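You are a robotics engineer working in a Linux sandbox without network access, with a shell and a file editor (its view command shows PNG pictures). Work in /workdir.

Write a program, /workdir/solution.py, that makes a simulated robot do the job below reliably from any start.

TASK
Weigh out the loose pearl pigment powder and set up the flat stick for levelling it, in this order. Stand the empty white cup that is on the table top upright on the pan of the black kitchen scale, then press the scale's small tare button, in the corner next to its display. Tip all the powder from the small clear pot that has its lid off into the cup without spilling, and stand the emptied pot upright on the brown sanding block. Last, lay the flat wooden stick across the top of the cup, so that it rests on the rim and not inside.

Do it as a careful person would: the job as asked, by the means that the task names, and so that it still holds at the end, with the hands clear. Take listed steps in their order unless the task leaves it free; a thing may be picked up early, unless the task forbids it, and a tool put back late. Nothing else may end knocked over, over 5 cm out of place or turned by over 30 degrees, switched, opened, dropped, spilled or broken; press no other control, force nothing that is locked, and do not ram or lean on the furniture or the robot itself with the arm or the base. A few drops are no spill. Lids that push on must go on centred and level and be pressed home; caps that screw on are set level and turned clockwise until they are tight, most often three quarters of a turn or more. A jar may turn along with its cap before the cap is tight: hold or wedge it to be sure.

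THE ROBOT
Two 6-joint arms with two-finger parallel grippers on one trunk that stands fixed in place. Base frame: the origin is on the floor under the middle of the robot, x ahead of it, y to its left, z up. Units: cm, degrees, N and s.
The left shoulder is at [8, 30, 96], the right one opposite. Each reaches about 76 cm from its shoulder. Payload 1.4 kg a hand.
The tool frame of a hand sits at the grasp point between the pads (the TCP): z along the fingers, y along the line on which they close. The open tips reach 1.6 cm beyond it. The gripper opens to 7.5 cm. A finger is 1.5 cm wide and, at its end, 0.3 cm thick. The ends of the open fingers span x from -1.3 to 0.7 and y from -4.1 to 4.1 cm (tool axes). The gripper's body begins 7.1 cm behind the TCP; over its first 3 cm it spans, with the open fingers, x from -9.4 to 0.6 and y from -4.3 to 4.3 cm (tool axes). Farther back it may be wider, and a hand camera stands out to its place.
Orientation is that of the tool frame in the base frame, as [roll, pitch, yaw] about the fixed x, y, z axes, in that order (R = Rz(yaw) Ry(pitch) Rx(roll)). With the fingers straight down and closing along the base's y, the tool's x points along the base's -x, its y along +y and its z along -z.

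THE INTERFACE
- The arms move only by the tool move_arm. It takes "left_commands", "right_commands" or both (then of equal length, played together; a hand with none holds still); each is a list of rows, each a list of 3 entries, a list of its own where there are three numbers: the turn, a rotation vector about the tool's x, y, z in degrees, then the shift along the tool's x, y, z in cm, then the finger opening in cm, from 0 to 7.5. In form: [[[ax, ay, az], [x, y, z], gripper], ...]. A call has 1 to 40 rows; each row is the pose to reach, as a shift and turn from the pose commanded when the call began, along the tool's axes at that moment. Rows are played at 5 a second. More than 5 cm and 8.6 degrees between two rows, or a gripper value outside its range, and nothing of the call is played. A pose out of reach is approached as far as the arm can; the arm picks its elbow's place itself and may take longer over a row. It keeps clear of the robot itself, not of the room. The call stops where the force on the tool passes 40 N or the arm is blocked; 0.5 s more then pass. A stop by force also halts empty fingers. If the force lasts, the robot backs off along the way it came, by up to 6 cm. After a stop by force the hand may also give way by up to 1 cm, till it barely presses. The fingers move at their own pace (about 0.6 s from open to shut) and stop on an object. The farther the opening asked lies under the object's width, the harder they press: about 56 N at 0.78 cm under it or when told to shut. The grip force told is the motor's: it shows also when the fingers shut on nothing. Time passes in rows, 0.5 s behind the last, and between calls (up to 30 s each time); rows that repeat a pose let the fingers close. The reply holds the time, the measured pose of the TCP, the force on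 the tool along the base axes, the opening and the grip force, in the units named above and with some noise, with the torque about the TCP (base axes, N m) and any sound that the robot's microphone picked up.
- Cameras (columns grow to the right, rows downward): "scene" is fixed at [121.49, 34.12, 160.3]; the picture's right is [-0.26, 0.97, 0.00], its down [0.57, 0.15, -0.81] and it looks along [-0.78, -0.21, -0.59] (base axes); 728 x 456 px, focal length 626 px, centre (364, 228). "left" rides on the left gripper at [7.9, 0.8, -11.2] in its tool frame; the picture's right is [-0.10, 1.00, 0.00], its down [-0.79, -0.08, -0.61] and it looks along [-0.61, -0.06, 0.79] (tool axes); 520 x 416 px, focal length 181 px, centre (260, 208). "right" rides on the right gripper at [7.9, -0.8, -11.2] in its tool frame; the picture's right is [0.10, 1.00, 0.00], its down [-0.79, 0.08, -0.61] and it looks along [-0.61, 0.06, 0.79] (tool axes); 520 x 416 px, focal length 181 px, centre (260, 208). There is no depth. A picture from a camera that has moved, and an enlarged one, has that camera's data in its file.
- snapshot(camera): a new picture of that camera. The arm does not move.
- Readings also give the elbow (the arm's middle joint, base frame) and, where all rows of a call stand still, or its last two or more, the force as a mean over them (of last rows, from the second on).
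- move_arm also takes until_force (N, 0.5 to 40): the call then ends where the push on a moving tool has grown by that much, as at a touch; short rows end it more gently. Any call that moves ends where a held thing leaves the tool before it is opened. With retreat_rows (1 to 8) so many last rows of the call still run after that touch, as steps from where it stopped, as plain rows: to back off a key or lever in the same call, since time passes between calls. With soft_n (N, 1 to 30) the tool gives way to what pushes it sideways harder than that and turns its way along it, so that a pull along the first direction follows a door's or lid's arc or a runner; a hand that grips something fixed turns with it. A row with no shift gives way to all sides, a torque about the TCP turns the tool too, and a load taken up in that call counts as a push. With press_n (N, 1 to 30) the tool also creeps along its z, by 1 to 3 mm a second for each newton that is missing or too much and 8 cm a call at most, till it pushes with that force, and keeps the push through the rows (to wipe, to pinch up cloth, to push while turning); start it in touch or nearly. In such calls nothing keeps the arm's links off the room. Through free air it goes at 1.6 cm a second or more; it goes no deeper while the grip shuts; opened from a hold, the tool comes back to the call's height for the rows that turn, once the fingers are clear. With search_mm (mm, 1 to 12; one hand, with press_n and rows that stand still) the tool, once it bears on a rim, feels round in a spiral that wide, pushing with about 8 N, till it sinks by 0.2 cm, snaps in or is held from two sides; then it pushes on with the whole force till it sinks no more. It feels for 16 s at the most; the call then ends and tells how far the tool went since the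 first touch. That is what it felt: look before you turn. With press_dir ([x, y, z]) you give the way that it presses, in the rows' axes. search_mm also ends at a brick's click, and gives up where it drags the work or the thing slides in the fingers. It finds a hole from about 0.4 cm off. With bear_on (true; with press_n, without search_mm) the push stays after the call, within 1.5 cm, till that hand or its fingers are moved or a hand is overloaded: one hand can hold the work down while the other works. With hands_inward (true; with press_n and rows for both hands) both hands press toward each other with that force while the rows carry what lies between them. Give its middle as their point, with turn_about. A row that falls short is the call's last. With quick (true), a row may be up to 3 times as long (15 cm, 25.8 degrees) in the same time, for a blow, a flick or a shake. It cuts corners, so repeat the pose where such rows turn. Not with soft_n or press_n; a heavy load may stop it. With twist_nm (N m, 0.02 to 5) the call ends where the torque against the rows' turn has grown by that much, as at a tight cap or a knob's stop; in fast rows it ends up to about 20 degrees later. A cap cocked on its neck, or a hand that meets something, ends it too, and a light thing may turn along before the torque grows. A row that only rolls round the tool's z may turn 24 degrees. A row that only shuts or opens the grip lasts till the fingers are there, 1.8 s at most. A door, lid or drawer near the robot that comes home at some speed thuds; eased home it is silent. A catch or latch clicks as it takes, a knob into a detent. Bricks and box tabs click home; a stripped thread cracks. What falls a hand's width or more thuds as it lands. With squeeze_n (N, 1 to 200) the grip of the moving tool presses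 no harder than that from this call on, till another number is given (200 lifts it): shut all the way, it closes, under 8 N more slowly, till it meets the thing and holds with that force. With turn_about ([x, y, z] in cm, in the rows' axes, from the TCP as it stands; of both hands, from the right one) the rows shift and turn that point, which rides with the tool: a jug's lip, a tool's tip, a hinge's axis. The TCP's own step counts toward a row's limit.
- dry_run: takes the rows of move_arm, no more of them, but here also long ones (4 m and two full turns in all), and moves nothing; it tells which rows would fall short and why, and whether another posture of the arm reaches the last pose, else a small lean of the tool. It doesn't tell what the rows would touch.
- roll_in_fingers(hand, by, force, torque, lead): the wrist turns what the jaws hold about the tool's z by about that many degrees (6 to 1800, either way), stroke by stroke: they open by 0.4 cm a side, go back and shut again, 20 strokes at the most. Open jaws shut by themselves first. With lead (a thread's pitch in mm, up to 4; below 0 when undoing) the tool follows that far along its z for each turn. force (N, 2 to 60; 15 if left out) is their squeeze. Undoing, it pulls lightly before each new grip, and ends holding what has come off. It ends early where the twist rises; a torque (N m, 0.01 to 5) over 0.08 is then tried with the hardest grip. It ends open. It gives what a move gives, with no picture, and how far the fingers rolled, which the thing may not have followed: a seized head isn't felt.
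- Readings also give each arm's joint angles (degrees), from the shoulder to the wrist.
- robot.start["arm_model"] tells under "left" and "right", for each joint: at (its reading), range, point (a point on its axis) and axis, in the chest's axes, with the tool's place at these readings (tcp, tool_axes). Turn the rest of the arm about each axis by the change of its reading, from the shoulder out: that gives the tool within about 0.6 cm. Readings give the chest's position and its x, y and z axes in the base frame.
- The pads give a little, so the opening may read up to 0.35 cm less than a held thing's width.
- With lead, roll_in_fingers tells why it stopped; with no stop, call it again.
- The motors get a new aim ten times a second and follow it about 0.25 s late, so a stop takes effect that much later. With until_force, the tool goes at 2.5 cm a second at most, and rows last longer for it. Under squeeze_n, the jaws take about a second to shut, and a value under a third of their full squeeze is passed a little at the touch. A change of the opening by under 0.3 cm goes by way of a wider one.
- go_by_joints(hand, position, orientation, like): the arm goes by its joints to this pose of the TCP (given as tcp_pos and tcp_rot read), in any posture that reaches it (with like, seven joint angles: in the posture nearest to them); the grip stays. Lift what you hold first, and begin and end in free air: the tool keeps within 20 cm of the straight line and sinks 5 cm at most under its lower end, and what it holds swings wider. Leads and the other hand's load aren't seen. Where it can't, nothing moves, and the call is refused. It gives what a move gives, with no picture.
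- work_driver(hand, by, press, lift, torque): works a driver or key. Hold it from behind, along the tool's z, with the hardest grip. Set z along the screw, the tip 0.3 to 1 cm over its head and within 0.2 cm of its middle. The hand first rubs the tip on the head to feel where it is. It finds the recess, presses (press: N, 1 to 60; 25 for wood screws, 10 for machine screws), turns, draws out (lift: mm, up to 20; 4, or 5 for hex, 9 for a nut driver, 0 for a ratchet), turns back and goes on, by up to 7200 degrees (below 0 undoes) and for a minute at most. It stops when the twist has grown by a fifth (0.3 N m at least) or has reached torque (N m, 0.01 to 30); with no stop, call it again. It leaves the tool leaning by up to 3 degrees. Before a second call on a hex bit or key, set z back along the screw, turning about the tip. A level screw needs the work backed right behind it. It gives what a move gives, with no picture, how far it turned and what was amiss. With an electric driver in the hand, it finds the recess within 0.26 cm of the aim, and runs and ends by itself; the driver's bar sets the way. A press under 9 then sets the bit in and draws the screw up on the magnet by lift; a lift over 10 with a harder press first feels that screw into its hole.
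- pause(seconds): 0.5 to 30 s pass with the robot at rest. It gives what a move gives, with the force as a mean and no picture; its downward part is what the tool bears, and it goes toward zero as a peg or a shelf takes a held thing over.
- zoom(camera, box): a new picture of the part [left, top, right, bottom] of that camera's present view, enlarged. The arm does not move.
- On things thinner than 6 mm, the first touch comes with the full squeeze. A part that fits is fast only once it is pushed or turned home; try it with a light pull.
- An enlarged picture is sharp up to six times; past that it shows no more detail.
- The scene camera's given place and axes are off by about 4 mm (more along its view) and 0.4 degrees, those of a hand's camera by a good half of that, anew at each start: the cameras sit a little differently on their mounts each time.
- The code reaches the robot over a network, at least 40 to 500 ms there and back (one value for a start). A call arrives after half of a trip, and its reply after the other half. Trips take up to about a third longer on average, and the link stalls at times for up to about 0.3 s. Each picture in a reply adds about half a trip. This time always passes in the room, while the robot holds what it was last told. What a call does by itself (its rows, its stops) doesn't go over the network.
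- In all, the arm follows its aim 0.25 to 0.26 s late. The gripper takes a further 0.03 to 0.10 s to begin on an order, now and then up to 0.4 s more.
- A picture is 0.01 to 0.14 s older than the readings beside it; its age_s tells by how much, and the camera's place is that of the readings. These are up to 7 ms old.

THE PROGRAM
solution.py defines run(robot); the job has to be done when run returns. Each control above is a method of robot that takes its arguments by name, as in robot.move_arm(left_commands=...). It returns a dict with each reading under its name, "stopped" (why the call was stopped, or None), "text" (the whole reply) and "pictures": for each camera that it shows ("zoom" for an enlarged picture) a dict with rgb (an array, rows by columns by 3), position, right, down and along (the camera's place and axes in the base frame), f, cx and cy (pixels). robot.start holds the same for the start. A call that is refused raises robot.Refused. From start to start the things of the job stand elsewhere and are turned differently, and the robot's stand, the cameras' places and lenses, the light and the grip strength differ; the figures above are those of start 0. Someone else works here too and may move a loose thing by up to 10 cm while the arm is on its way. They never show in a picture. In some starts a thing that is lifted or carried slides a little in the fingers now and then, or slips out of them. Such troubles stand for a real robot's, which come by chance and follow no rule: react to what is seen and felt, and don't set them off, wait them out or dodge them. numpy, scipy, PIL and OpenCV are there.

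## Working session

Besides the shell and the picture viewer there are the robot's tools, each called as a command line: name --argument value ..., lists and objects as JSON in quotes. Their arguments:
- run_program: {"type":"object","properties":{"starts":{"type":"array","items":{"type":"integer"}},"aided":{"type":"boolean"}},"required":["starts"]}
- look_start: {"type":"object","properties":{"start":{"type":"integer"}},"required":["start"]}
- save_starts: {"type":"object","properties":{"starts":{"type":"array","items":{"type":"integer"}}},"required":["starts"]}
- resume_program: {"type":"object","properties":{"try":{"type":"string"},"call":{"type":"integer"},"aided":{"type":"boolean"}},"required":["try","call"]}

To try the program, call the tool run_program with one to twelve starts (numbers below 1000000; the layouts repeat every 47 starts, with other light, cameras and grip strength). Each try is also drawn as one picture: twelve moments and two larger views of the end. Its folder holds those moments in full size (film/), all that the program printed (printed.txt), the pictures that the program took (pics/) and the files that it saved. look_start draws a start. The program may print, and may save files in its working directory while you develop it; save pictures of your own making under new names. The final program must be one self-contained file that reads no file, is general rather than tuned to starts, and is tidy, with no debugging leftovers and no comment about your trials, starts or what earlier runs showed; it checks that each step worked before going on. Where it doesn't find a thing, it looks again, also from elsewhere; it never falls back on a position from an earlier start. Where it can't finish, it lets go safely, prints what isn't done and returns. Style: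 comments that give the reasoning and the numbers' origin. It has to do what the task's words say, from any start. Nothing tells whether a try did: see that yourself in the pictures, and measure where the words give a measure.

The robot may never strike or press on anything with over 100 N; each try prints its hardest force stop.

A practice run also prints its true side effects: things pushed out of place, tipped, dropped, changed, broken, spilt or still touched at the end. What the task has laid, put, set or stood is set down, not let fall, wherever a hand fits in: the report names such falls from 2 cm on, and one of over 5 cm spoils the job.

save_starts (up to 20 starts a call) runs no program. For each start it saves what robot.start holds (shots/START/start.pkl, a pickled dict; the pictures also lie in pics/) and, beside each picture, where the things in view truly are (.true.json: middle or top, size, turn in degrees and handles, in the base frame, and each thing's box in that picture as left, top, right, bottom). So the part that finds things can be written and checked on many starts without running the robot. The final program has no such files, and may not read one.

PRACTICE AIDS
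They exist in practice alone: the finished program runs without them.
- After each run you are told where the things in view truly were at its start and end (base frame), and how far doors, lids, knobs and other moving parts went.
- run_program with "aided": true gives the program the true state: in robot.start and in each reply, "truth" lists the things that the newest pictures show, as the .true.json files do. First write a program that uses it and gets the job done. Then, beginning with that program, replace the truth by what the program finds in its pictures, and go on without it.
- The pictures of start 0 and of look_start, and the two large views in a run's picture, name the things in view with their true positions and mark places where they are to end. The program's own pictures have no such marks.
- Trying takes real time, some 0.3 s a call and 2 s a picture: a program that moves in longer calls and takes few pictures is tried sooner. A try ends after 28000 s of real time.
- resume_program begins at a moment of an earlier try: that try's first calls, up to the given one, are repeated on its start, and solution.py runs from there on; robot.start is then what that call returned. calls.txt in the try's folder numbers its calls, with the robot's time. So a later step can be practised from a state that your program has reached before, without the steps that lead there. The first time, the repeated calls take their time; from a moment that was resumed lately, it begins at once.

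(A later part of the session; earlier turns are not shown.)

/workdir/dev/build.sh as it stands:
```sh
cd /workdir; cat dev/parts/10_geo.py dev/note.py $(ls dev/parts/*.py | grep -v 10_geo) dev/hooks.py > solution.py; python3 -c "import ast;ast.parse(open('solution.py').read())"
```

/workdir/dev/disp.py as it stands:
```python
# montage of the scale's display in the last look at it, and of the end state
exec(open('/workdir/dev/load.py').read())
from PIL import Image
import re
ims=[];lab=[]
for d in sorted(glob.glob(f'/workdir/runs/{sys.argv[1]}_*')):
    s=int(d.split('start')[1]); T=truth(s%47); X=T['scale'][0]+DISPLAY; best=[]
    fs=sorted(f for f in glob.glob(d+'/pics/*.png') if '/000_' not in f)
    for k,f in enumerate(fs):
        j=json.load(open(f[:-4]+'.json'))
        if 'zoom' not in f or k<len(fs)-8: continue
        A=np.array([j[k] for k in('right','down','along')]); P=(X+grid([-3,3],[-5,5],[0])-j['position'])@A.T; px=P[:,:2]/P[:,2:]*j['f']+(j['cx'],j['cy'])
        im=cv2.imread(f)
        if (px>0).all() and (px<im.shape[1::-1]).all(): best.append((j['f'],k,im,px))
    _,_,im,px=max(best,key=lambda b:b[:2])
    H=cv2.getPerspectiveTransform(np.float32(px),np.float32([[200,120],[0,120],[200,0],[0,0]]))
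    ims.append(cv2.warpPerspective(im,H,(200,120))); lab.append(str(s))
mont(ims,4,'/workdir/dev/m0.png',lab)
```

View /workdir/dev/m1.png

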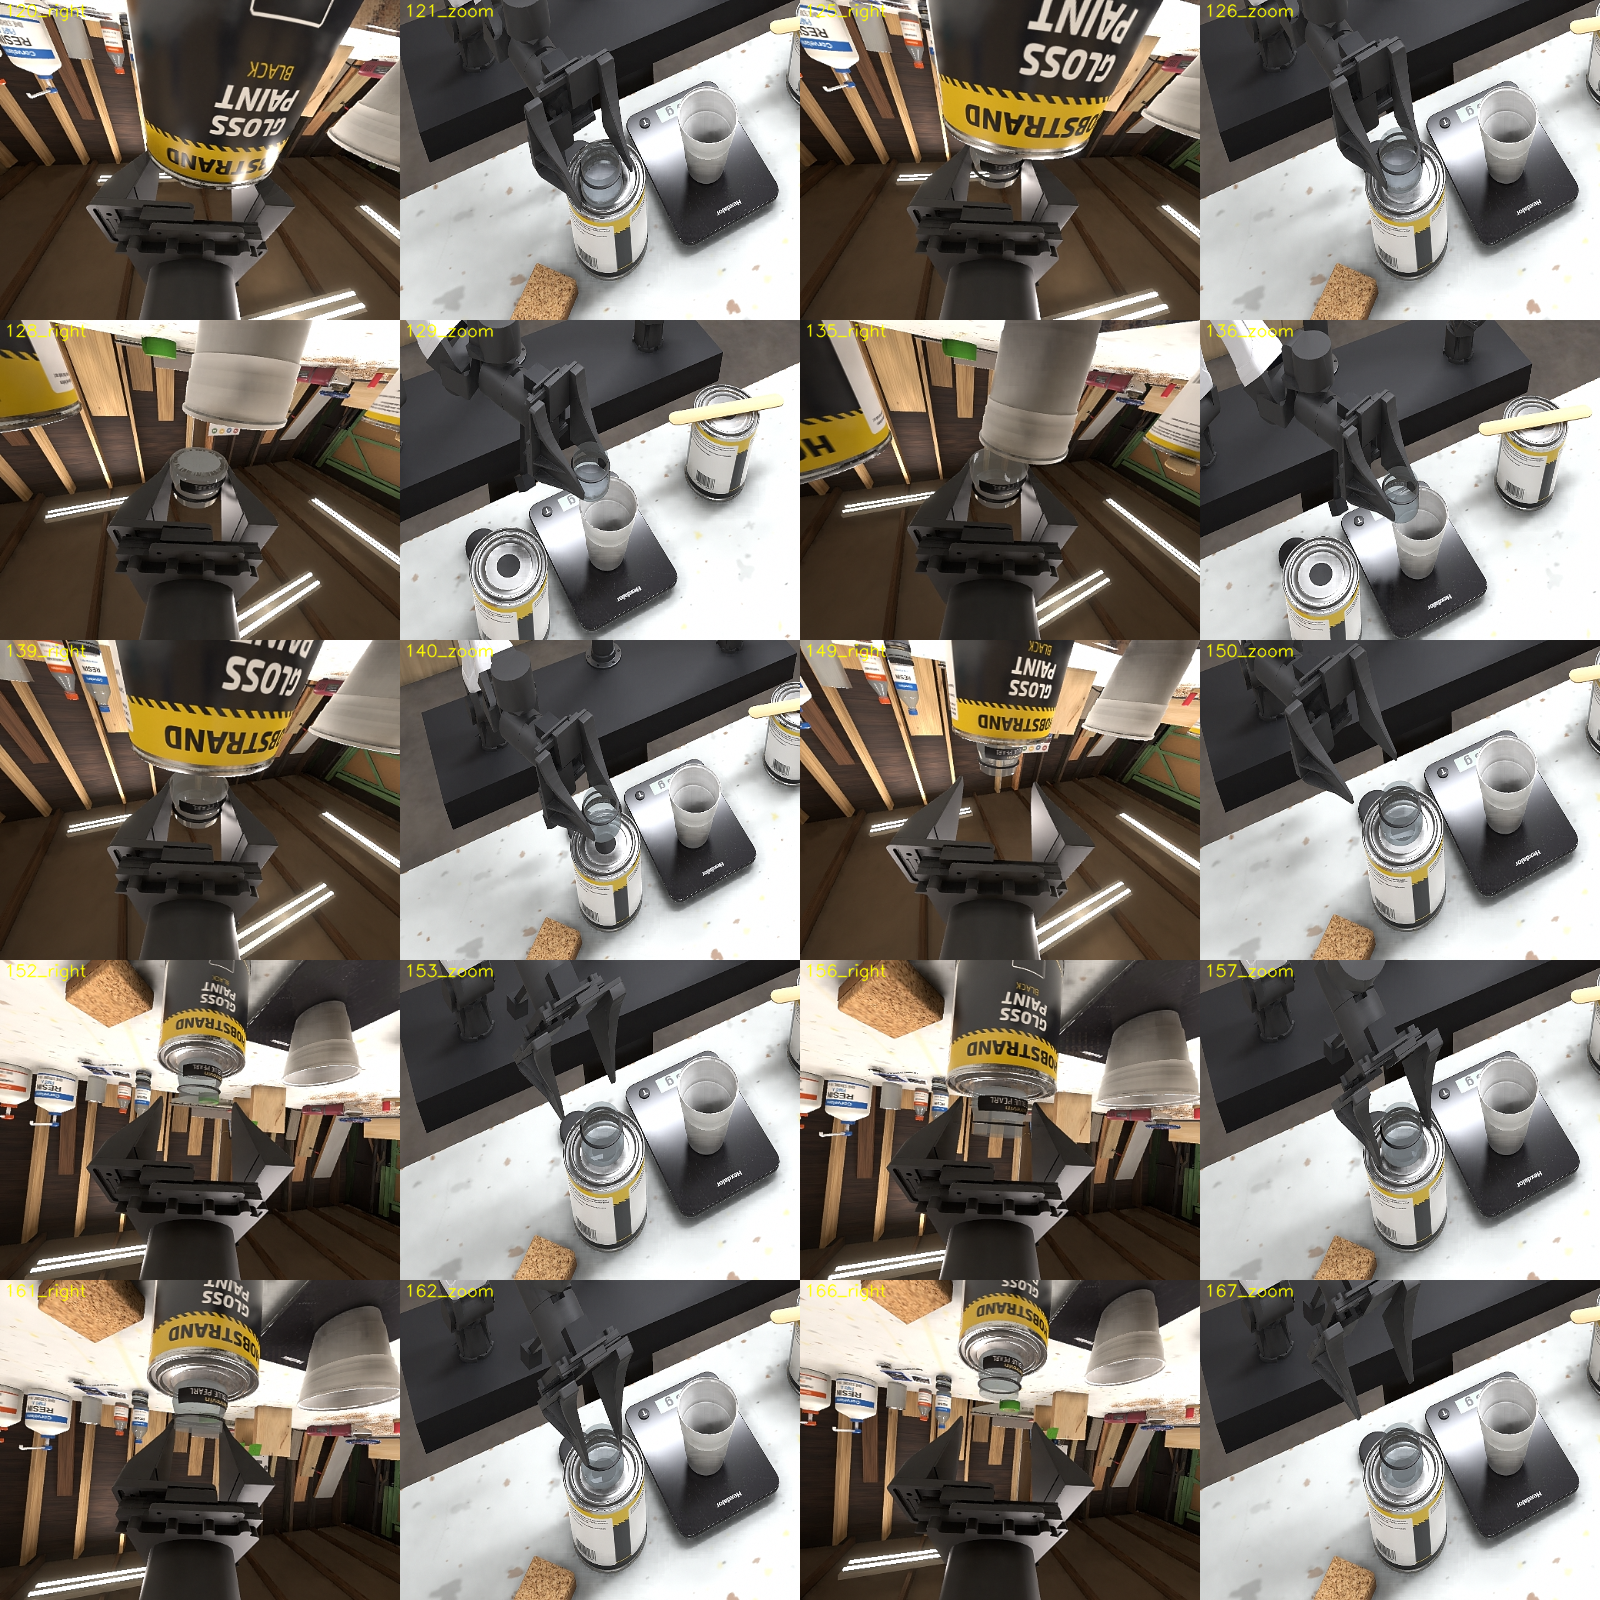

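```bash
cd /workdir && sh dev/build.sh && wc -l solution.py && du -sh runs && df -h /workdir | tail -1
```

```text
1873 solution.py
6.0G	runs
/dev/vda        252G  7.7G   74G  10% /
```

run_program --starts '[158,159,160,161,162,163,164,165]'

```text
start 158: the program ran to its end; ended at 385 s after 167 calls; force stops 0; side effects: none; picture: runs/036_start158/film.png
truly, at the start (base frame, cm): mixing cup middle [61.0, 28.3, 94.7], turned -90.0 degrees; kitchen scale pan top [52.8, 12.3, 91.8], turned -90.0 degrees; kitchen scale tare button middle [42.4, 6.8, 91.9], slid to -0.0 (shut 0.0, open 0.2); pearl pigment pot middle [57.4, -5.1, 104.0], turned -85.0 degrees; sanding block middle [54.9, -20.3, 91.5], turned 111.0 degrees; stir stick middle [48.0, 37.3, 101.9], turned -105.0 degrees; gloss paint tin middle [48.0, 37.3, 95.9], turned -90.0 degrees; kitchen scale middle [51.0, 12.3, 90.9], turned -90.0 degrees; lid middle [42.0, -4.7, 90.5], turned -90.0 degrees; gloss paint tin middle [55.0, -4.7, 95.9], turned -90.0 degrees; glove drawer middle [56.4, -5.5, 76.5], slid to 0.0 (shut 0.0, open 38.0); mixing drawer middle [56.5, -56.8, 76.5], slid to 0.0 (shut 0.0, open 38.0); clamp drawer middle [56.5, 55.2, 76.5], slid to 0.0 (shut 0.0, open 38.0)
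truly, at the end (base frame, cm): mixing cup middle [52.8, 12.3, 96.5], turned -90.0 degrees; kitchen scale pan top [52.8, 12.3, 91.8], turned -90.0 degrees; kitchen scale tare button middle [42.4, 6.8, 91.9], slid to -0.0 (shut 0.0, open 0.2); pearl pigment pot middle [54.8, -20.5, 95.2], turned -86.0 degrees; sanding block middle [54.9, -20.3, 91.5], turned 111.0 degrees; stir stick middle [53.0, 11.8, 101.4], turned -115.0 degrees; gloss paint tin middle [48.0, 37.3, 95.9], turned -90.0 degrees
truly, parts that move: kitchen scale tare button slides from 0 (shut) to 2 (open) mm: -0 at the start, -0 to 2 on the way, -0 at the end; glove drawer slides from 0 (shut) to 380 (open) mm: 0 at the start, 0 to 0 on the way, 0 at the end; mixing drawer slides from 0 (shut) to 380 (open) mm: 0 at the start, 0 to 0 on the way, 0 at the end; clamp drawer slides from 0 (shut) to 380 (open) mm: 0 at the start, 0 to 0 on the way, 0 at the end; cam clamp lever turns from 0 (shut) to 90 (open) degrees: 0 at the start, 0 to 0 on the way, 0 at the end
Done: the powder is in the tared cup, the pot is on the block and the stick lies across the rim.

start 159: the program ran to its end; ended at 453 s after 166 calls; force stops 0; side effects: none; picture: runs/036_start159/film.png
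truly, at the start (base frame, cm): mixing cup middle [71.9, 23.3, 94.7], turned -71.0 degrees; kitchen scale pan top [52.8, 6.8, 91.8], turned -90.0 degrees; kitchen scale tare button middle [42.4, 1.3, 91.9], slid to -0.0 (shut 0.0, open 0.2); pearl pigment pot middle [55.4, -11.4, 104.0], turned 76.0 degrees; sanding block middle [61.6, -27.4, 91.5], turned 104.0 degrees; stir stick middle [48.0, 31.8, 101.9], turned -105.0 degrees; gloss paint tin middle [48.0, 31.8, 95.9], turned -90.0 degrees; lid middle [42.0, -10.2, 90.5], turned -90.0 degrees; kitchen scale middle [51.0, 6.8, 90.9], turned -90.0 degrees; mixing drawer middle [56.5, -31.8, 76.5], slid to 0.0 (shut 0.0, open 38.0); glove drawer middle [56.4, 19.5, 76.5], slid to 0.0 (shut 0.0, open 38.0); gloss paint tin middle [55.0, -10.2, 95.9], turned -90.0 degrees; heat gun fan middle [66.2, -54.7, 93.4], turned to 0.0 degrees (shut 0.0, open 360.0)
truly, at the end (base frame, cm): mixing cup middle [52.8, 6.7, 96.5], turned -69.0 degrees; kitchen scale pan top [52.8, 6.8, 91.8], turned -90.0 degrees; kitchen scale tare button middle [42.4, 1.3, 91.9], slid to -0.0 (shut 0.0, open 0.2); pearl pigment pot middle [61.8, -27.5, 95.2], turned 80.0 degrees; sanding block middle [61.6, -27.4, 91.5], turned 103.0 degrees; stir stick middle [52.8, 5.9, 101.4], turned -105.0 degrees
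truly, parts that move: kitchen scale tare button slides from 0 (shut) to 2 (open) mm: -0 at the start, -0 to 2 on the way, -0 at the end; mixing drawer slides from 0 (shut) to 380 (open) mm: 0 at the start, 0 to 0 on the way, 0 at the end; glove drawer slides from 0 (shut) to 380 (open) mm: 0 at the start, 0 to 0 on the way, 0 at the end; heat gun fan turns from 0 (shut) to 360 (open) degrees: 0 at the start, 0 to 0 on the way, 0 at the end
Done: the powder is in the tared cup, the pot is on the block and the stick lies across the rim.

start 160: the program ran to its end; ended at 454 s after 168 calls; force stops 0; side effects: none; picture: runs/036_start160/film.png
truly, at the start (base frame, cm): mixing cup middle [66.0, 28.7, 94.7], turned -90.0 degrees; kitchen scale pan top [57.8, 12.7, 91.8], turned -90.0 degrees; kitchen scale tare button middle [47.4, 7.2, 91.9], slid to -0.0 (shut 0.0, open 0.2); pearl pigment pot middle [59.3, -2.0, 104.0], turned 82.0 degrees; sanding block middle [46.2, -18.0, 91.5], turned -46.0 degrees; stir stick middle [53.0, 37.7, 101.9], turned -105.0 degrees; gloss paint tin middle [53.0, 37.7, 95.9], turned -90.0 degrees; lid middle [47.0, -4.3, 90.5], turned -90.0 degrees; kitchen scale middle [56.0, 12.7, 90.9], turned -90.0 degrees; gloss paint tin middle [60.0, -4.3, 95.9], turned -90.0 degrees; glove drawer middle [61.4, -5.5, 76.5], slid to 0.0 (shut 0.0, open 38.0); clamp drawer middle [61.5, 55.2, 76.5], slid to 0.0 (shut 0.0, open 38.0); mixing drawer middle [61.5, -56.8, 76.5], slid to 0.0 (shut 0.0, open 38.0)
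truly, at the end (base frame, cm): mixing cup middle [58.1, 12.8, 96.5], turned -90.0 degrees; kitchen scale pan top [57.8, 12.7, 91.8], turned -90.0 degrees; kitchen scale tare button middle [47.4, 7.2, 91.9], slid to -0.0 (shut 0.0, open 0.2); pearl pigment pot middle [46.4, -18.1, 95.2], turned 44.0 degrees; sanding block middle [46.2, -18.0, 91.5], turned -46.0 degrees; stir stick middle [58.3, 12.2, 101.4], turned -105.0 degrees
truly, parts that move: kitchen scale tare button slides from 0 (shut) to 2 (open) mm: -0 at the start, -0 to 2 on the way, -0 at the end; glove drawer slides from 0 (shut) to 380 (open) mm: 0 at the start, 0 to 0 on the way, 0 at the end; clamp drawer slides from 0 (shut) to 380 (open) mm: 0 at the start, 0 to 0 on the way, 0 at the end; mixing drawer slides from 0 (shut) to 380 (open) mm: 0 at the start, 0 to 0 on the way, 0 at the end
Done: the powder is in the tared cup, the pot is on the block and the stick lies across the rim.

start 161: the program ran to its end; ended at 374 s after 164 calls; force stops 0; side effects: none; picture: runs/036_start161/film.png
truly, at the start (base frame, cm): mixing cup middle [64.8, 20.2, 94.7], turned -27.0 degrees; kitchen scale pan top [52.8, -3.7, 91.8], turned -90.0 degrees; kitchen scale tare button middle [42.4, -9.2, 91.9], slid to -0.0 (shut 0.0, open 0.2); pearl pigment pot middle [54.4, -19.8, 104.0], turned -27.0 degrees; sanding block middle [47.0, -38.1, 91.5], turned 166.0 degrees; stir stick middle [48.0, 21.3, 101.9], turned -105.0 degrees; lid middle [42.0, -20.7, 90.5], turned -90.0 degrees; gloss paint tin middle [48.0, 21.3, 95.9], turned -90.0 degrees; gloss paint tin middle [55.0, -20.7, 95.9], turned -90.0 degrees; kitchen scale middle [51.0, -3.7, 90.9], turned -90.0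 degrees; mixing drawer middle [56.5, -51.8, 76.5], slid to 0.0 (shut 0.0, open 38.0); glove drawer middle [56.4, -0.5, 76.5], slid to 0.0 (shut 0.0, open 38.0); clamp drawer middle [56.5, 60.2, 76.5], slid to 0.0 (shut 0.0, open 38.0)
truly, at the end (base frame, cm): mixing cup middle [52.2, -3.9, 96.5], turned -58.0 degrees; kitchen scale pan top [52.8, -3.7, 91.8], turned -90.0 degrees; kitchen scale tare button middle [42.4, -9.2, 91.9], slid to -0.0 (shut 0.0, open 0.2); pearl pigment pot middle [47.2, -38.3, 95.2], turned -18.0 degrees; sanding block middle [47.0, -38.1, 91.5], turned 166.0 degrees; stir stick middle [52.3, -3.9, 101.4], turned -105.0 degrees
truly, parts that move: kitchen scale tare button slides from 0 (shut) to 2 (open) mm: -0 at the start, -0 to 2 on the way, -0 at the end; mixing drawer slides from 0 (shut) to 380 (open) mm: 0 at the start, 0 to 0 on the way, 0 at the end; glove drawer slides from 0 (shut) to 380 (open) mm: 0 at the start, 0 to 0 on the way, 0 at the end; clamp drawer slides from 0 (shut) to 380 (open) mm: 0 at the start, 0 to 0 on the way, 0 at the end; heat gun fan turns from 0 (shut) to 360 (open) degrees: 0 at the start, 0 to 0 on the way, 0 at the end
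Done: the powder is in the tared cup, the pot is on the block and the stick lies across the rim.

start 162: the program ran to its end; ended at 426 s after 186 calls; force stops 0; side effects: none; picture: runs/036_start162/film.png
truly, at the start (base frame, cm): mixing cup middle [71.4, 19.4, 94.7], turned -47.0 degrees; kitchen scale pan top [57.8, 3.3, 91.8], turned -90.0 degrees; kitchen scale tare button middle [47.4, -2.2, 91.9], slid to -0.0 (shut 0.0, open 0.2); pearl pigment pot middle [61.7, -12.7, 104.0], turned 103.0 degrees; sanding block middle [51.6, -35.3, 91.5], turned 4.0 degrees; stir stick middle [53.0, 28.3, 101.9], turned -105.0 degrees; lid middle [47.0, -13.7, 90.5], turned -90.0 degrees; gloss paint tin middle [53.0, 28.3, 95.9], turned -90.0 degrees; gloss paint tin middle [60.0, -13.7, 95.9], turned -90.0 degrees; kitchen scale middle [56.0, 3.3, 90.9], turned -90.0 degrees; glove drawer middle [61.4, -5.5, 76.5], slid to 0.0 (shut 0.0, open 38.0); clamp drawer middle [61.5, 55.2, 76.5], slid to 0.0 (shut 0.0, open 38.0); mixing drawer middle [61.5, -56.8, 76.5], slid to 0.0 (shut 0.0, open 38.0)
truly, at the end (base frame, cm): mixing cup middle [57.6, 3.1, 96.5], turned -54.0 degrees; kitchen scale pan top [57.8, 3.3, 91.8], turned -90.0 degrees; kitchen scale tare button middle [47.4, -2.2, 91.9], slid to -0.0 (shut 0.0, open 0.2); pearl pigment pot middle [51.4, -35.2, 95.2], turned 159.0 degrees; sanding block middle [51.6, -35.3, 91.5], turned 4.0 degrees; stir stick middle [57.6, 3.0, 101.4], turned -105.0 degrees
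truly, parts that move: kitchen scale tare button slides from 0 (shut) to 2 (open) mm: -0 at the start, -0 to 1.7 on the way, -0 at the end; glove drawer slides from 0 (shut) to 380 (open) mm: 0 at the start, 0 to 0 on the way, 0 at the end; clamp drawer slides from 0 (shut) to 380 (open) mm: 0 at the start, 0 to 0 on the way, 0 at the end; mixing drawer slides from 0 (shut) to 380 (open) mm: 0 at the start, 0 to 0 on the way, 0 at the end
Done: the powder is in the tared cup, the pot is on the block and the stick lies across the rim.

start 163: the program ran to its end; ended at 384 s after 169 calls; force stops 0; side effects: none; picture: runs/036_start163/film.png
truly, at the start (base frame, cm): mixing cup middle [68.4, 11.8, 94.7], turned -69.0 degrees; kitchen scale pan top [57.8, -6.9, 91.8], turned -90.0 degrees; kitchen scale tare button middle [47.4, -12.4, 91.9], slid to -0.0 (shut 0.0, open 0.2); pearl pigment pot middle [61.2, -25.7, 104.0], turned -177.0 degrees; sanding block middle [57.8, -47.4, 91.5], turned 169.0 degrees; stir stick middle [53.0, 18.1, 101.9], turned -105.0 degrees; lid middle [47.0, -23.9, 90.5], turned -90.0 degrees; gloss paint tin middle [53.0, 18.1, 95.9], turned -90.0 degrees; gloss paint tin middle [60.0, -23.9, 95.9], turned -90.0 degrees; kitchen scale middle [56.0, -6.9, 90.9], turned -90.0 degrees; mixing drawer middle [61.5, -51.8, 76.5], slid to 0.0 (shut 0.0, open 38.0); glove drawer middle [61.4, -0.5, 76.5], slid to 0.0 (shut 0.0, open 38.0); clamp drawer middle [61.5, 60.2, 76.5], slid to 0.0 (shut 0.0, open 38.0)
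truly, at the end (base frame, cm): mixing cup middle [57.1, -7.2, 96.5], turned -96.0 degrees; kitchen scale pan top [57.8, -6.9, 91.8], turned -90.0 degrees; kitchen scale tare button middle [47.4, -12.4, 91.9], slid to -0.0 (shut 0.0, open 0.2); pearl pigment pot middle [57.9, -47.8, 95.2], turned -143.0 degrees; sanding block middle [57.8, -47.4, 91.5], turned 168.0 degrees; stir stick middle [56.8, -7.3, 101.4], turned -105.0 degrees
truly, parts that move: kitchen scale tare button slides from 0 (shut) to 2 (open) mm: -0 at the start, -0 to 1.9 on the way, -0 at the end; mixing drawer slides from 0 (shut) to 380 (open) mm: 0 at the start, 0 to 0 on the way, 0 at the end; glove drawer slides from 0 (shut) to 380 (open) mm: 0 at the start, 0 to 0 on the way, 0 at the end; clamp drawer slides from 0 (shut) to 380 (open) mm: 0 at the start, 0 to 0 on the way, 0 at the end; heat gun fan turns from 0 (shut) to 360 (open) degrees: 0 at the start, 0 to 0 on the way, 0 at the end
Done: the powder is in the tared cup, the pot is on the block and the stick lies across the rim.

start 164: the program ran to its end; ended at 448 s after 187 calls; force stops 0; side effects: none; picture: runs/036_start164/film.png
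truly, at the start (base frame, cm): mixing cup middle [77.0, 16.9, 94.7], turned -96.0 degrees; kitchen scale pan top [57.8, 4.7, 91.8], turned -90.0 degrees; kitchen scale tare button middle [47.4, -0.8, 91.9], slid to -0.0 (shut 0.0, open 0.2); pearl pigment pot middle [61.5, -12.0, 104.0], turned -97.0 degrees; sanding block middle [62.1, -26.9, 91.5], turned 110.0 degrees; stir stick middle [53.0, 29.7, 101.9], turned -105.0 degrees; gloss paint tin middle [53.0, 29.7, 95.9], turned -90.0 degrees; lid middle [47.0, -12.3, 90.5], turned -90.0 degrees; gloss paint tin middle [60.0, -12.3, 95.9], turned -90.0 degrees; kitchen scale middle [56.0, 4.7, 90.9], turned -90.0 degrees; mixing drawer middle [61.5, -46.8, 76.5], slid to 0.0 (shut 0.0, open 38.0); glove drawer middle [61.4, 4.5, 76.5], slid to 0.0 (shut 0.0, open 38.0)
truly, at the end (base frame, cm): mixing cup middle [57.5, 4.5, 96.5], turned -87.0 degrees; kitchen scale pan top [57.8, 4.7, 91.8], turned -90.0 degrees; kitchen scale tare button middle [47.4, -0.8, 91.9], slid to -0.0 (shut 0.0, open 0.2); pearl pigment pot middle [61.9, -27.0, 95.2], turned -74.0 degrees; sanding block middle [62.1, -26.9, 91.5], turned 110.0 degrees; stir stick middle [57.3, 4.0, 101.4], turned -105.0 degrees
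truly, parts that move: kitchen scale tare button slides from 0 (shut) to 2 (open) mm: -0 at the start, -0 to 0.4 on the way, -0 at the end; mixing drawer slides from 0 (shut) to 380 (open) mm: 0 at the start, 0 to 0 on the way, 0 at the end; glove drawer slides from 0 (shut) to 380 (open) mm: 0 at the start, 0 to 0 on the way, 0 at the end
Done: the powder is in the tared cup, the pot is on the block and the stick lies across the rim.

start 165: the program ran to its end; ended at 375 s after 166 calls; force stops 0; side effects: none; picture: runs/036_start165/film.png
truly, at the start (base frame, cm): mixing cup middle [69.9, -2.0, 94.7], turned -24.0 degrees; kitchen scale pan top [52.8, -6.6, 91.8], turned -90.0 degrees; kitchen scale tare button middle [42.4, -12.1, 91.9], slid to -0.0 (shut 0.0, open 0.2); pearl pigment pot middle [55.4, -22.9, 104.0], turned 116.0 degrees; sanding block middle [45.3, -47.0, 91.5], turned -85.0 degrees; stir stick middle [48.0, 18.4, 101.9], turned -105.0 degrees; lid middle [42.0, -23.6, 90.5], turned -90.0 degrees; gloss paint tin middle [48.0, 18.4, 95.9], turned -90.0 degrees; gloss paint tin middle [55.0, -23.6, 95.9], turned -90.0 degrees; kitchen scale middle [51.0, -6.6, 90.9], turned -90.0 degrees; mixing drawer middle [56.5, -51.8, 76.5], slid to 0.0 (shut 0.0, open 38.0); glove drawer middle [56.4, -0.5, 76.5], slid to 0.0 (shut 0.0, open 38.0); clamp drawer middle [56.5, 60.2, 76.5], slid to 0.0 (shut 0.0, open 38.0)
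truly, at the end (base frame, cm): mixing cup middle [52.3, -6.8, 96.5], turned -25.0 degrees; kitchen scale pan top [52.8, -6.6, 91.8], turned -90.0 degrees; kitchen scale tare button middle [42.4, -12.1, 91.9], slid to -0.0 (shut 0.0, open 0.2); pearl pigment pot middle [45.4, -47.2, 95.2], turned 52.0 degrees; sanding block middle [45.3, -47.0, 91.5], turned -85.0 degrees; stir stick middle [51.9, -6.7, 101.4], turned -105.0 degrees
truly, parts that move: kitchen scale tare button slides from 0 (shut) to 2 (open) mm: -0 at the start, -0 to 1.7 on the way, -0 at the end; mixing drawer slides from 0 (shut) to 380 (open) mm: 0 at the start, 0 to 0 on the way, 0 at the end; glove drawer slides from 0 (shut) to 380 (open) mm: 0 at the start, 0 to 0 on the way, 0 at the end; clamp drawer slides from 0 (shut) to 380 (open) mm: 0 at the start, 0 to 0 on the way, 0 at the end; heat gun fan turns from 0 (shut) to 360 (open) degrees: 0 at the start, 0 to 0 on the way, 0 at the end
Done: the powder is in the tared cup, the pot is on the block and the stick lies across the rim.
```

```bash
cd /workdir && python3 dev/disp.py 036; cut -c1-170 runs/036_start162/log.txt | grep -v "^ *[0-9.]* *cal\|match" | sed -n 1,200p | tail -75; echo ======; cut -c1-170 runs/036_start164/log.txt | tail -80
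```

```text
     #32 call 107 t=246 True err 
  settled [ 0.15  0.03 -0.04] 
gap 5.2
in hand pot [ 59.95 -13.81 102.74] [ 0.06  0.17 -0.17] [ 0.87 -0.18  0.02] 0.27
     #33 call 111 t=252 err  expected err 
left behind False
far cup [57.39  3.01 91.8 ] 0.34 near 0.34
look cup [57.39  3.01 91.8 ] 0.34 outline 0.4 rise 0.21999999999999997
     #34 call 114 t=258 True err 
in hand pot [ 57.9    6.05 105.27] [ 0.01  0.05 -0.34] [1.79 0.31 0.  ] 0.22
     #35 call 114 t=258 err  expected err 
tipped 170 [ 0.01  0.02 -0.12] True
in hand pot [ 56.03  -0.03 103.14] [ 0.06 -0.04  0.16] [-2.09  0.17 -0.  ] 0.22
     #36 call 122 t=292 err  expected err 
release False 0
in hand pot [ 59.72 -13.99 105.63] [-0.   -0.01  0.09] [-0.19  0.55  0.01] 0.17
     #37 call 125 t=296 err  expected err 
release False 0
  settled [-0.05  0.   -0.11] 
  settled [ 0.05 -0.03  0.23] 
far pot [ 59.65 -13.92 101.8 ] 0.3 near 0.3
look pot [ 59.65 -13.92 101.8 ] 0.3 outline 0.39 rise -0.22000000000000003
     #38 call 131 t=304 True err 
plan 5.626836211715008 right of 11
route left [0.   4.02] [ 3.21 20.19]
route right [0.   2.24] [20.96  2.24]
far pot [ 59.68 -13.88 101.8 ] 0.18 near 0.18
look pot [ 59.68 -13.88 101.8 ] 0.18 outline 0.35 rise 0.0
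     #39 call 136 t=330 True err 
  settle [ 0.01 -0.18 -0.51] [ 0.14  0.91 -0.15] [17.3  31.29 63.24 36.07 94.21  5.38] [-2.7, -0.2, 1.3]
  settle [ 0.18  0.06 -0.23] [ 0.02  0.11 -0.06] [17.49 31.23 63.18 35.39 94.29  5.54] [3.0, 0.3, 0.0]
  settle [ 0.04 -0.01  0.23] [ 0.06 -0.49  0.1 ] [17.47 30.4  63.79 35.01 94.36  5.65] [5.7, 2.3, 2.0]
  settled [-0.1  -0.03  0.03] 
far pot [ 59.7  -13.93 101.8 ] 0.34 near 0.34
look pot [ 59.7  -13.93 101.8 ] 0.34 outline 0.43 rise 0.0
     #40 call 143 t=337 True err 
  settled [-0.12  0.02  0.03] 
gap 5.35
in hand pot [ 59.6  -13.99 104.74] [-0.16 -0.04  0.08] [-0.3  -0.47  0.  ] 0.31
     #41 call 147 t=343 err  expected err 
left behind False
release False 0
far block [ 51.3  -35.48  90.  ] 0.46 near 0.46
look block [ 51.3  -35.48  90.  ] 0.46 outline 0.46 rise 0.21999999999999997
     #42 call 150 t=349 True err 
in hand pot [ 51.3  -35.61 104.96] [ 0.17 -0.09 -0.15] [-2.36  1.1  -0.03] 0.28
     #43 call 150 t=349 err  expected err 
release False 0
  settled [ 0.13 -0.01  0.12] 
  settled [-0.05  0.06  0.04] 
far pot [ 51.19 -35.27  93.  ] 0.37 near 0.37
look pot [ 51.19 -35.27  93.  ] 0.37 outline 0.45 rise -0.22000000000000003
     #44 call 156 t=360 True err 
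plan 5.797088522824254 left of 21
route right [0.02 2.5 ] [ 2.3  21.02]
route left [0.   2.49] [19.83  2.49]
far stick [ 52.71  28.24 101.8 ] 0.5 near 0.5
look stick [ 52.72  28.24 101.8 ] 0.5 outline 0.52 rise 0.0
     #45 call 162 t=381 True err 
  settled [-0.04 -0.    0.09] 
far stick [ 52.72  28.27 101.8 ] 0.45 near 0.45
look stick [ 52.72  28.27 101.8 ] 0.45 outline 0.48 rise 0.0
     #46 call 166 t=386 True err 
  settled [-0.05 -0.03  0.09] 
gap 0.14
in hand stick [ 52.54  28.67 104.23] [ 0.27  0.22 -0.12] [ 0.36 -0.55 -0.42] 0.54
     #47 call 170 t=392 err  expected err 
left behind False
release False 0
far cup [57.33  2.98 91.8 ] 0.36 near 0.36
look cup [57.34  2.98 91.8 ] 0.36 outline 0.45 rise 0.21999999999999997
     #48 call 173 t=397 True err 
in hand stick [ 57.44   2.89 105.51] [ 0.06 -0.08 -0.12] [-0.19 -0.79 -0.27] 0.52
     #49 call 173 t=397 err  expected err 
release False 0
======
     #34 call 133 t=342 True err 
far pot [ 60.82 -12.77 101.8 ] 0.25 near -0.14
look pot [ 60.82 -12.77 101.8 ] 0.25 outline 0.39 rise 0.0
     #35 call 136 t=346 True err 
plan 5.74426709030786 right of 10
route right [0.   2.24] [2.61 2.24]
cal [28, 33, 31, 41, 34, 49, 27, 49, 40, 35, 46, 53, 54, 27, 32, 30, 29, 24, 12, 22, 20, 18] [0.93 2.14 0.95 1.76 2.05 2.34 1.59 1.36 1.64 2.24 1.45 1.99 1.74 2.06 1.9  2
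far pot [ 60.63 -12.88 101.8 ] 0.2 near 0.2
look pot [ 60.63 -12.88 101.8 ] 0.2 outline 0.37 rise 0.0
     #36 call 139 t=350 True err 
  settle [ 0.01 -0.04  0.2 ] [-0.2  -0.1  -0.04] [18.26 34.58 57.31 39.64 93.02  4.87] [-4.9, -0.7, -1.0]
  settled [ 0.06 -0.    0.04] 
far pot [ 61.93 -12.78 101.8 ] 0.41 near 0.39
look pot [ 61.12 -12.9  101.8 ] 0.39 outline 0.45 rise 0.0
     #37 call 144 t=356 True err 
  settle [-0.44  0.02  0.04] [-0.02 -0.2   0.02] [18.35 34.56 57.77 39.12 93.27  4.99] [1.6, 0.6, 2.5]
  settled [-0.03  0.05 -0.27] 
gap 5.33
in hand pot [ 60.76 -13.07 104.35] [-0.28 -0.07  0.06] [ 0.57 -1.02  0.  ] 0.46
     #38 call 149 t=363 err  expected err 
left behind False
release False 0
cal [28, 33, 31, 41, 34, 49, 27, 49, 40, 35, 46, 53, 54, 27, 32, 30, 29, 24, 12, 22, 20, 18, 37] [0.91 2.13 0.87 1.73 2.05 2.31 1.6  1.32 1.57 2.12 1.56 2.01 1.7  2.01 1.
far block [ 62.3  -27.63  90.  ] 0.46 near 0.46
look block [ 62.3  -27.63  90.  ] 0.46 outline 0.46 rise 0.0
     #39 call 152 t=368 True err 
in hand pot [ 62.14 -27.64 104.83] [-0.01 -0.04 -0.04] [-0.25  0.42 -0.  ] 0.43
     #40 call 152 t=368 err  expected err 
release False 0
  settled [ 0.14 -0.09  0.25] 
  settled [0.04 0.05 0.18] 
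far pot [ 62.48 -27.67  93.  ] 0.43 near 0.43
look pot [ 62.48 -27.67  93.  ] 0.43 outline 0.51 rise 0.0
     #41 call 158 t=380 True err 
plan 5.849537013968034 left of 21
route right [0.25 1.95] [ 1.87 21.78]
route left [0.25 2.49] [21.85  2.49]
no match left
far stick [ 53.9   29.31 101.8 ] 0.43 near 0.43
look stick [ 53.9   29.31 101.8 ] 0.43 outline 0.47 rise 0.0
     #42 call 163 t=402 True err 
  settled [-0.    0.04  0.14] 
far stick [ 53.95  29.52 101.8 ] 0.42 near 0.42
look stick [ 53.95  29.51 101.8 ] 0.42 outline 0.45 rise 0.0
     #43 call 167 t=407 True err 
  settled [-0.03 -0.16  0.14] 
gap 0.13
in hand stick [ 54.05  29.79 104.39] [ 0.35 -0.02  0.04] [ 0.26 -1.1   0.23] 0.52
     #44 call 171 t=414 err  expected err 
left behind False
release False 0
no match left
far cup [58.14  3.77 91.8 ] 0.44 near 0.44
look cup [58.14  3.77 91.8 ] 0.44 outline 0.47 rise 0.21999999999999997
     #45 call 174 t=419 True err 
in hand stick [ 58.08   3.66 105.64] [-0.22 -0.04 -0.03] [-0.08 -0.22  0.19] 0.59
     #46 call 174 t=419 err  expected err 
release False 0
  settled [-0.09  0.02 -0.04] 
  settled [-0.05 -0.09 -0.1 ] 
far stick [ 57.95   3.4  101.3 ] 0.57 near 0.57
look stick [ 57.95   3.41 101.3 ] 0.57 outline 0.57 rise 0.0
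     #47 call 180 t=428 True err 
route left [0.   3.04] [ 2.3  22.42]
far scale [56.54  4.12 90.  ] 0.47 near 0.47
look scale [56.54  4.13 90.  ] 0.47 outline 0.47 rise 0.0
     #48 call 183 t=445 True err 
far cup [58.09  3.75 91.8 ] 0.32 near 0.32
look cup [58.09  3.75 91.8 ] 0.32 outline 0.4 rise 0.0
     #49 call 184 t=445 True err 
far block [ 62.37 -27.64  90.  ] 0.43 near 0.43
look block [ 62.37 -27.64  90.  ] 0.43 outline 0.43 rise 0.0
     #50 call 185 t=445 True err 
far pot [ 62.11 -27.64  93.  ] 0.49 near 0.48
look pot [ 62.11 -27.64  93.  ] 0.48 outline 0.53 rise 0.0
     #51 call 186 t=445 True err 
far stick [ 57.94   3.4  101.3 ] 0.56 near 0.56
look stick [ 57.94   3.4  101.3 ] 0.56 outline 0.56 rise 0.0
     #52 call 187 t=445 True err 
END cpu 52.88847428 MB 358
```

View /workdir/dev/m0.png

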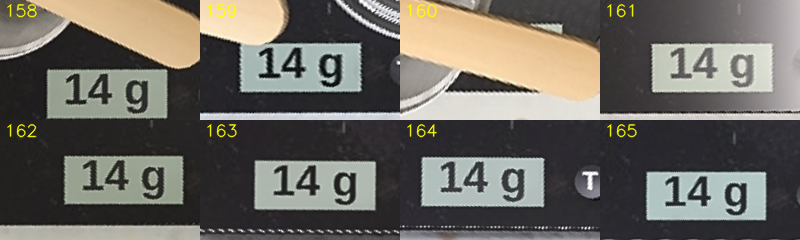

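```bash
cd /workdir && cut -c1-150 runs/036_start164/log.txt | grep -v "^cal \|settle" | sed -n 1,200p | awk '/#2[5-9]|#3[0-5]/{p=1} p' | head -50; echo =====; cut -c1-150 runs/036_start162/log.txt | grep -v "^cal \|settle" | head -75 | tail -55
```

```text
     #25 call 93 t=252 True err 
far pot [ 61.9 -12.6 101.8] 0.22 near 0.22
look pot [ 61.9 -12.6 101.8] 0.22 outline 0.33 rise 0.0
     #26 call 97 t=257 True err 
gap 5.29
in hand pot [ 61.94 -12.6  103.33] [-0.02  0.06  0.21] [0.51 1.8  0.01] 0.21
     #27 call 101 t=263 err  expected err 
left behind False
no match left
far cup [58.12  3.96 91.8 ] 0.29 near 0.29
look cup [58.12  3.96 91.8 ] 0.29 outline 0.41 rise 0.21999999999999997
     #28 call 104 t=268 True err 
in hand pot [ 55.96   2.01 105.03] [-0.22  0.03 -0.4 ] [-1.61  0.28 -0.01] 0.21
     #29 call 104 t=268 err  expected err 
tipped 160 [-0.08 -0.   -0.08] True
no match left
in hand pot [ 56.44   1.31 102.81] [0.15 0.04 0.24] [-0.11  0.97 -0.  ] 0.31
     #30 call 110 t=293 err  expected err 
release False 0
no match left
in hand pot [ 60.21 -13.02 105.8 ] [-0.06 -0.02 -0.08] [-1.5  -1.15  0.01] 0.34
     #31 call 113 t=298 err  expected err 
release False 0
far pot [ 60.63 -13.03 101.8 ] 0.25 near 0.25
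look pot [ 60.63 -13.03 101.8 ] 0.25 outline 0.35 rise -0.44000000000000006
     #32 call 119 t=306 True err 
plan 5.72537793774678 right of 10
route left [0. 4.] [ 3.38 21.99]
route right [0.   2.24] [21.87  2.24]
far pot [ 60.7  -12.81 101.8 ] 0.17 near 0.17
look pot [ 60.7  -12.82 101.8 ] 0.17 outline 0.35 rise 0.0
     #33 call 126 t=335 True err 
far pot [ 64.75 -11.64 101.8 ] 0.37 near 0.25
look pot [ 64.75 -11.64 101.8 ] 0.37 outline 0.37 rise 0.0
     #34 call 133 t=342 True err 
far pot [ 60.82 -12.77 101.8 ] 0.25 near -0.14
look pot [ 60.82 -12.77 101.8 ] 0.25 outline 0.39 rise 0.0
     #35 call 136 t=346 True err 
plan 5.74426709030786 right of 10
route right [0.   2.24] [2.61 2.24]
far pot [ 60.63 -12.88 101.8 ] 0.2 near 0.2
look pot [ 60.63 -12.88 101.8 ] 0.2 outline 0.37 rise 0.0
     #36 call 139 t=350 True err 
far pot [ 61.93 -12.78 101.8 ] 0.41 near 0.39
look pot [ 61.12 -12.9  101.8 ] 0.39 outline 0.45 rise 0.0
     #37 call 144 t=356 True err 
gap 5.33
in hand pot [ 60.76 -13.07 104.35] [-0.28 -0.07  0.06] [ 0.57 -1.02  0.  ] 0.46
     #38 call 149 t=363 err  expected err 
left behind False
=====
route left [0.   7.05] [ 6.81 14.64]
route left [ 0.   10.89] [14.67 10.89]
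route left [0.   7.64] [10.99  7.64]
route left [0.   6.64] [ 7.43 12.51]
route left [ 0.   12.08] [12.5  12.08]
route left [0.   8.44] [11.77 20.43]
route right [ 0.   16.99] [21.3  16.99]
route right [ 0.   10.69] [17.09 10.69]
route right [0.   2.51] [10.86  2.51]
route right [0.   2.86] [2.81 4.73]
route right [0.   4.45] [ 3.71 14.3 ]
route right [ 0.   14.64] [14.48 18.11]
route right [ 0.   14.03] [18.17 14.03]
route right [0.   4.92] [13.82  4.92]
route right [0.   5.01] [4.99 5.76]
route right [0.   4.85] [ 5.43 21.31]
seek tin 1 [(array([ 59.75, -13.88,  90.  ]), 0.46, np.False_)]
     #9 call 47 t=131 err 
seek tin 2 [(array([52.77, 27.93, 90.  ]), 0.48, np.False_)]
     #10 call 47 t=131 err 
seek cup [(array([71.12, 19.09, 90.  ]), 0.39, np.False_)]
     #11 call 47 t=131 err 
seek scale [(array([55.7 ,  3.04, 90.  ]), 0.32, np.False_)]
     #12 call 47 t=131 err 
seek stick [(array([ 52.76,  28.12, 101.8 ]), 0.44, np.False_)]
     #13 call 47 t=131 err 
seek block [(array([ 51.36, -35.5 ,  90.  ]), 0.43, np.False_)]
     #14 call 47 t=131 err 
seek lid [(array([ 46.72, -13.82,  90.  ]), 0.5, np.False_)]
     #15 call 47 t=131 err 
seek pot [(array([ 61.47, -12.81, 101.8 ]), 0.19, np.False_)]
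     #16 call 47 t=131 err 
plan 18.527963265925976 left of 45
route left [0.   2.57] [20.07  2.57]
far cup [71.12 19.09 90.  ] 0.32 near 0.32
look cup [71.12 19.09 90.  ] 0.32 outline 0.32 rise 0.0
     #17 call 52 t=151 True err 
far cup [71.13 19.26 90.  ] 0.27 near 0.27
look cup [71.13 19.26 90.  ] 0.27 outline 0.27 rise 0.21999999999999997
     #18 call 56 t=156 True err 
gap 0.56
in hand cup [70.9  19.16 92.87] [-0.22 -0.02 -0.13] [ 0.5  -1.49 -0.01] 0.27
     #19 call 60 t=162 err  expected err 
left behind False
release False 0
far scale [55.71  3.1  90.  ] 0.38 near 0.38
look scale [55.71  3.1  90.  ] 0.38 outline 0.49 rise 0.21999999999999997
     #20 call 63 t=167 True err 
in hand cup [57.36  3.29 94.85] [0.37 0.14 0.05] [ 0.19 -0.58  0.01] 0.3
     #21 call 63 t=167 err  expected err 
release False 0
far cup [57.33  2.88 91.8 ] 0.35 near 0.35
look cup [57.33  2.88 91.8 ] 0.35 outline 0.43 rise 0.21999999999999997
     #22 call 69 t=177 True err 
plan 1.5 left of 2
```

```bash
cd /workdir && cat dev/dl.py | head -30; python3 dev/dl.py 036_start164:33 036_start164:34 036_start164:37; cut -c1-150 runs/036_start162/log.txt | grep -v "^cal \|settle" | sed -n 75,125p
```

```text
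# show dumped looks: python3 dev/dl.py RUN:N RUN:N ...
exec(open('/workdir/dev/load.py').read())
import zlib
def dumped(run,n):
    d=glob.glob(f'/workdir/runs/{run}')[0]
    what,name,V,args,things,tr=pickle.loads(zlib.decompress(open(f'{d}/look{int(n):03d}.pkl','rb').read()))
    views=[]
    for rgb,frame,lens,depth in V:
        v=View.__new__(View); v.arm=rgb.shape[:2]==(416,520); v.shape=rgb.shape[:2]; v.frame=v.given=frame; v.lens=lens; v.raw=rgb; v.white=np.float32([200]*3); v.depth=np.float32(depth); v.maps={}
        views.append(v)
    return what,name,views,args,{k:Thing(*t) for k,t in things.items()},tr
if __name__=='__main__':
    ims=[];lab=[]
    for a in sys.argv[1:]:
        if a.startswith('-'): continue
        r,n=a.split(':'); what,name,views,args,things,tr=dumped(r,n)
        for v in views:
            im=np.ascontiguousarray(v.rgb[...,::-1]).copy()
            if '-h' in sys.argv: im[v.hidden]=im[v.hidden]*0.7+np.array([60,0,0])
            t=things.get(name)
            if what=='hand': t=Thing(t.kind,args[1] if args[1] is not None else args[0])
            if t and '-n' not in sys.argv: draw(im,v,t)
            if im.shape[1]>600 and im.shape[1]<800: im=im[:,79:649]
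            ims.append(cv2.resize(im,(570,456))); lab.append(a+' '+name)
    mont(ims,min(len(ims),2 if len(ims)<=4 else 3 if len(ims)==6 and '-3' in sys.argv else 2),'/workdir/dev/m0.png',lab)
plan 1.5 left of 2
route left [0.   2.86] [2.65 4.22]
far scale [55.71  3.19 90.  ] 0.38 near 0.38
look scale [55.71  3.19 90.  ] 0.38 outline 0.5 rise 0.21999999999999997
     #23 call 73 t=185 True err 
far cup [57.34  3.03 91.8 ] 0.44 near 0.44
look cup [57.35  3.03 91.8 ] 0.44 outline 0.51 rise 0.21999999999999997
     #24 call 73 t=185 True err 
   heard: click
pressed [-0.05 -0.1   0.34] True
plan -87.2552445489538 left of 6
route left [0.23 1.18] [0.91 3.43]
no match left
far pot [ 61.39 -12.8  101.8 ] 0.2 near 0.2
look pot [ 61.39 -12.8  101.8 ] 0.2 outline 0.41 rise 0.21999999999999997
     #25 call 82 t=204 True err 
far pot [ 61.47 -12.82 101.8 ] 0.26 near 0.26
look pot [ 61.47 -12.82 101.8 ] 0.26 outline 0.41 rise -0.22000000000000003
     #26 call 86 t=209 True err 
gap 5.27
in hand pot [ 61.47 -12.99 103.22] [ 0.15 -0.17  0.24] [ 0.16 -0.68  0.01] 0.26
     #27 call 90 t=215 err  expected err 
left behind False
no match left
far cup [57.29  2.98 91.8 ] 0.42 near 0.42
look cup [57.29  2.98 91.8 ] 0.42 outline 0.48 rise 0.21999999999999997
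     #28 call 93 t=220 True err 
in hand pot [ 56.01   0.24 103.69] [-0.15  0.11 -2.07] [-0.62  4.38 -0.06] 0.29
     #29 call 93 t=220 err  expected err 
HINDERED ()
release False 0
no match left
in hand pot [ 59.56 -13.81 106.11] [-0.01 -0.1   0.24] [ 0.63  0.27 -0.01] 0.27
     #30 call 96 t=226 err  expected err 
release False 0
plan -87.35346132915426 left of 6
route left [0.01 3.43] [3.53 3.43]
no match left
far pot [ 59.82 -14.01 101.8 ] 0.31 near 0.31
look pot [ 59.82 -14.01 101.8 ] 0.31 outline 0.41 rise 0.0
     #31 call 103 t=242 True err 
far pot [ 59.76 -13.97 101.8 ] 0.36 near 0.37
look pot [ 59.76 -13.97 101.8 ] 0.37 outline 0.39 rise 0.0
     #32 call 107 t=246 True err 
gap 5.2
in hand pot [ 59.95 -13.81 102.74] [ 0.06  0.17 -0.17] [ 0.87 -0.18  0.02] 0.27
     #33 call 111 t=252 err  expected err 
left behind False
no match left
far cup [57.39  3.01 91.8 ] 0.34 near 0.34
look cup [57.39  3.01 91.8 ] 0.34 outline 0.4 rise 0.21999999999999997
```

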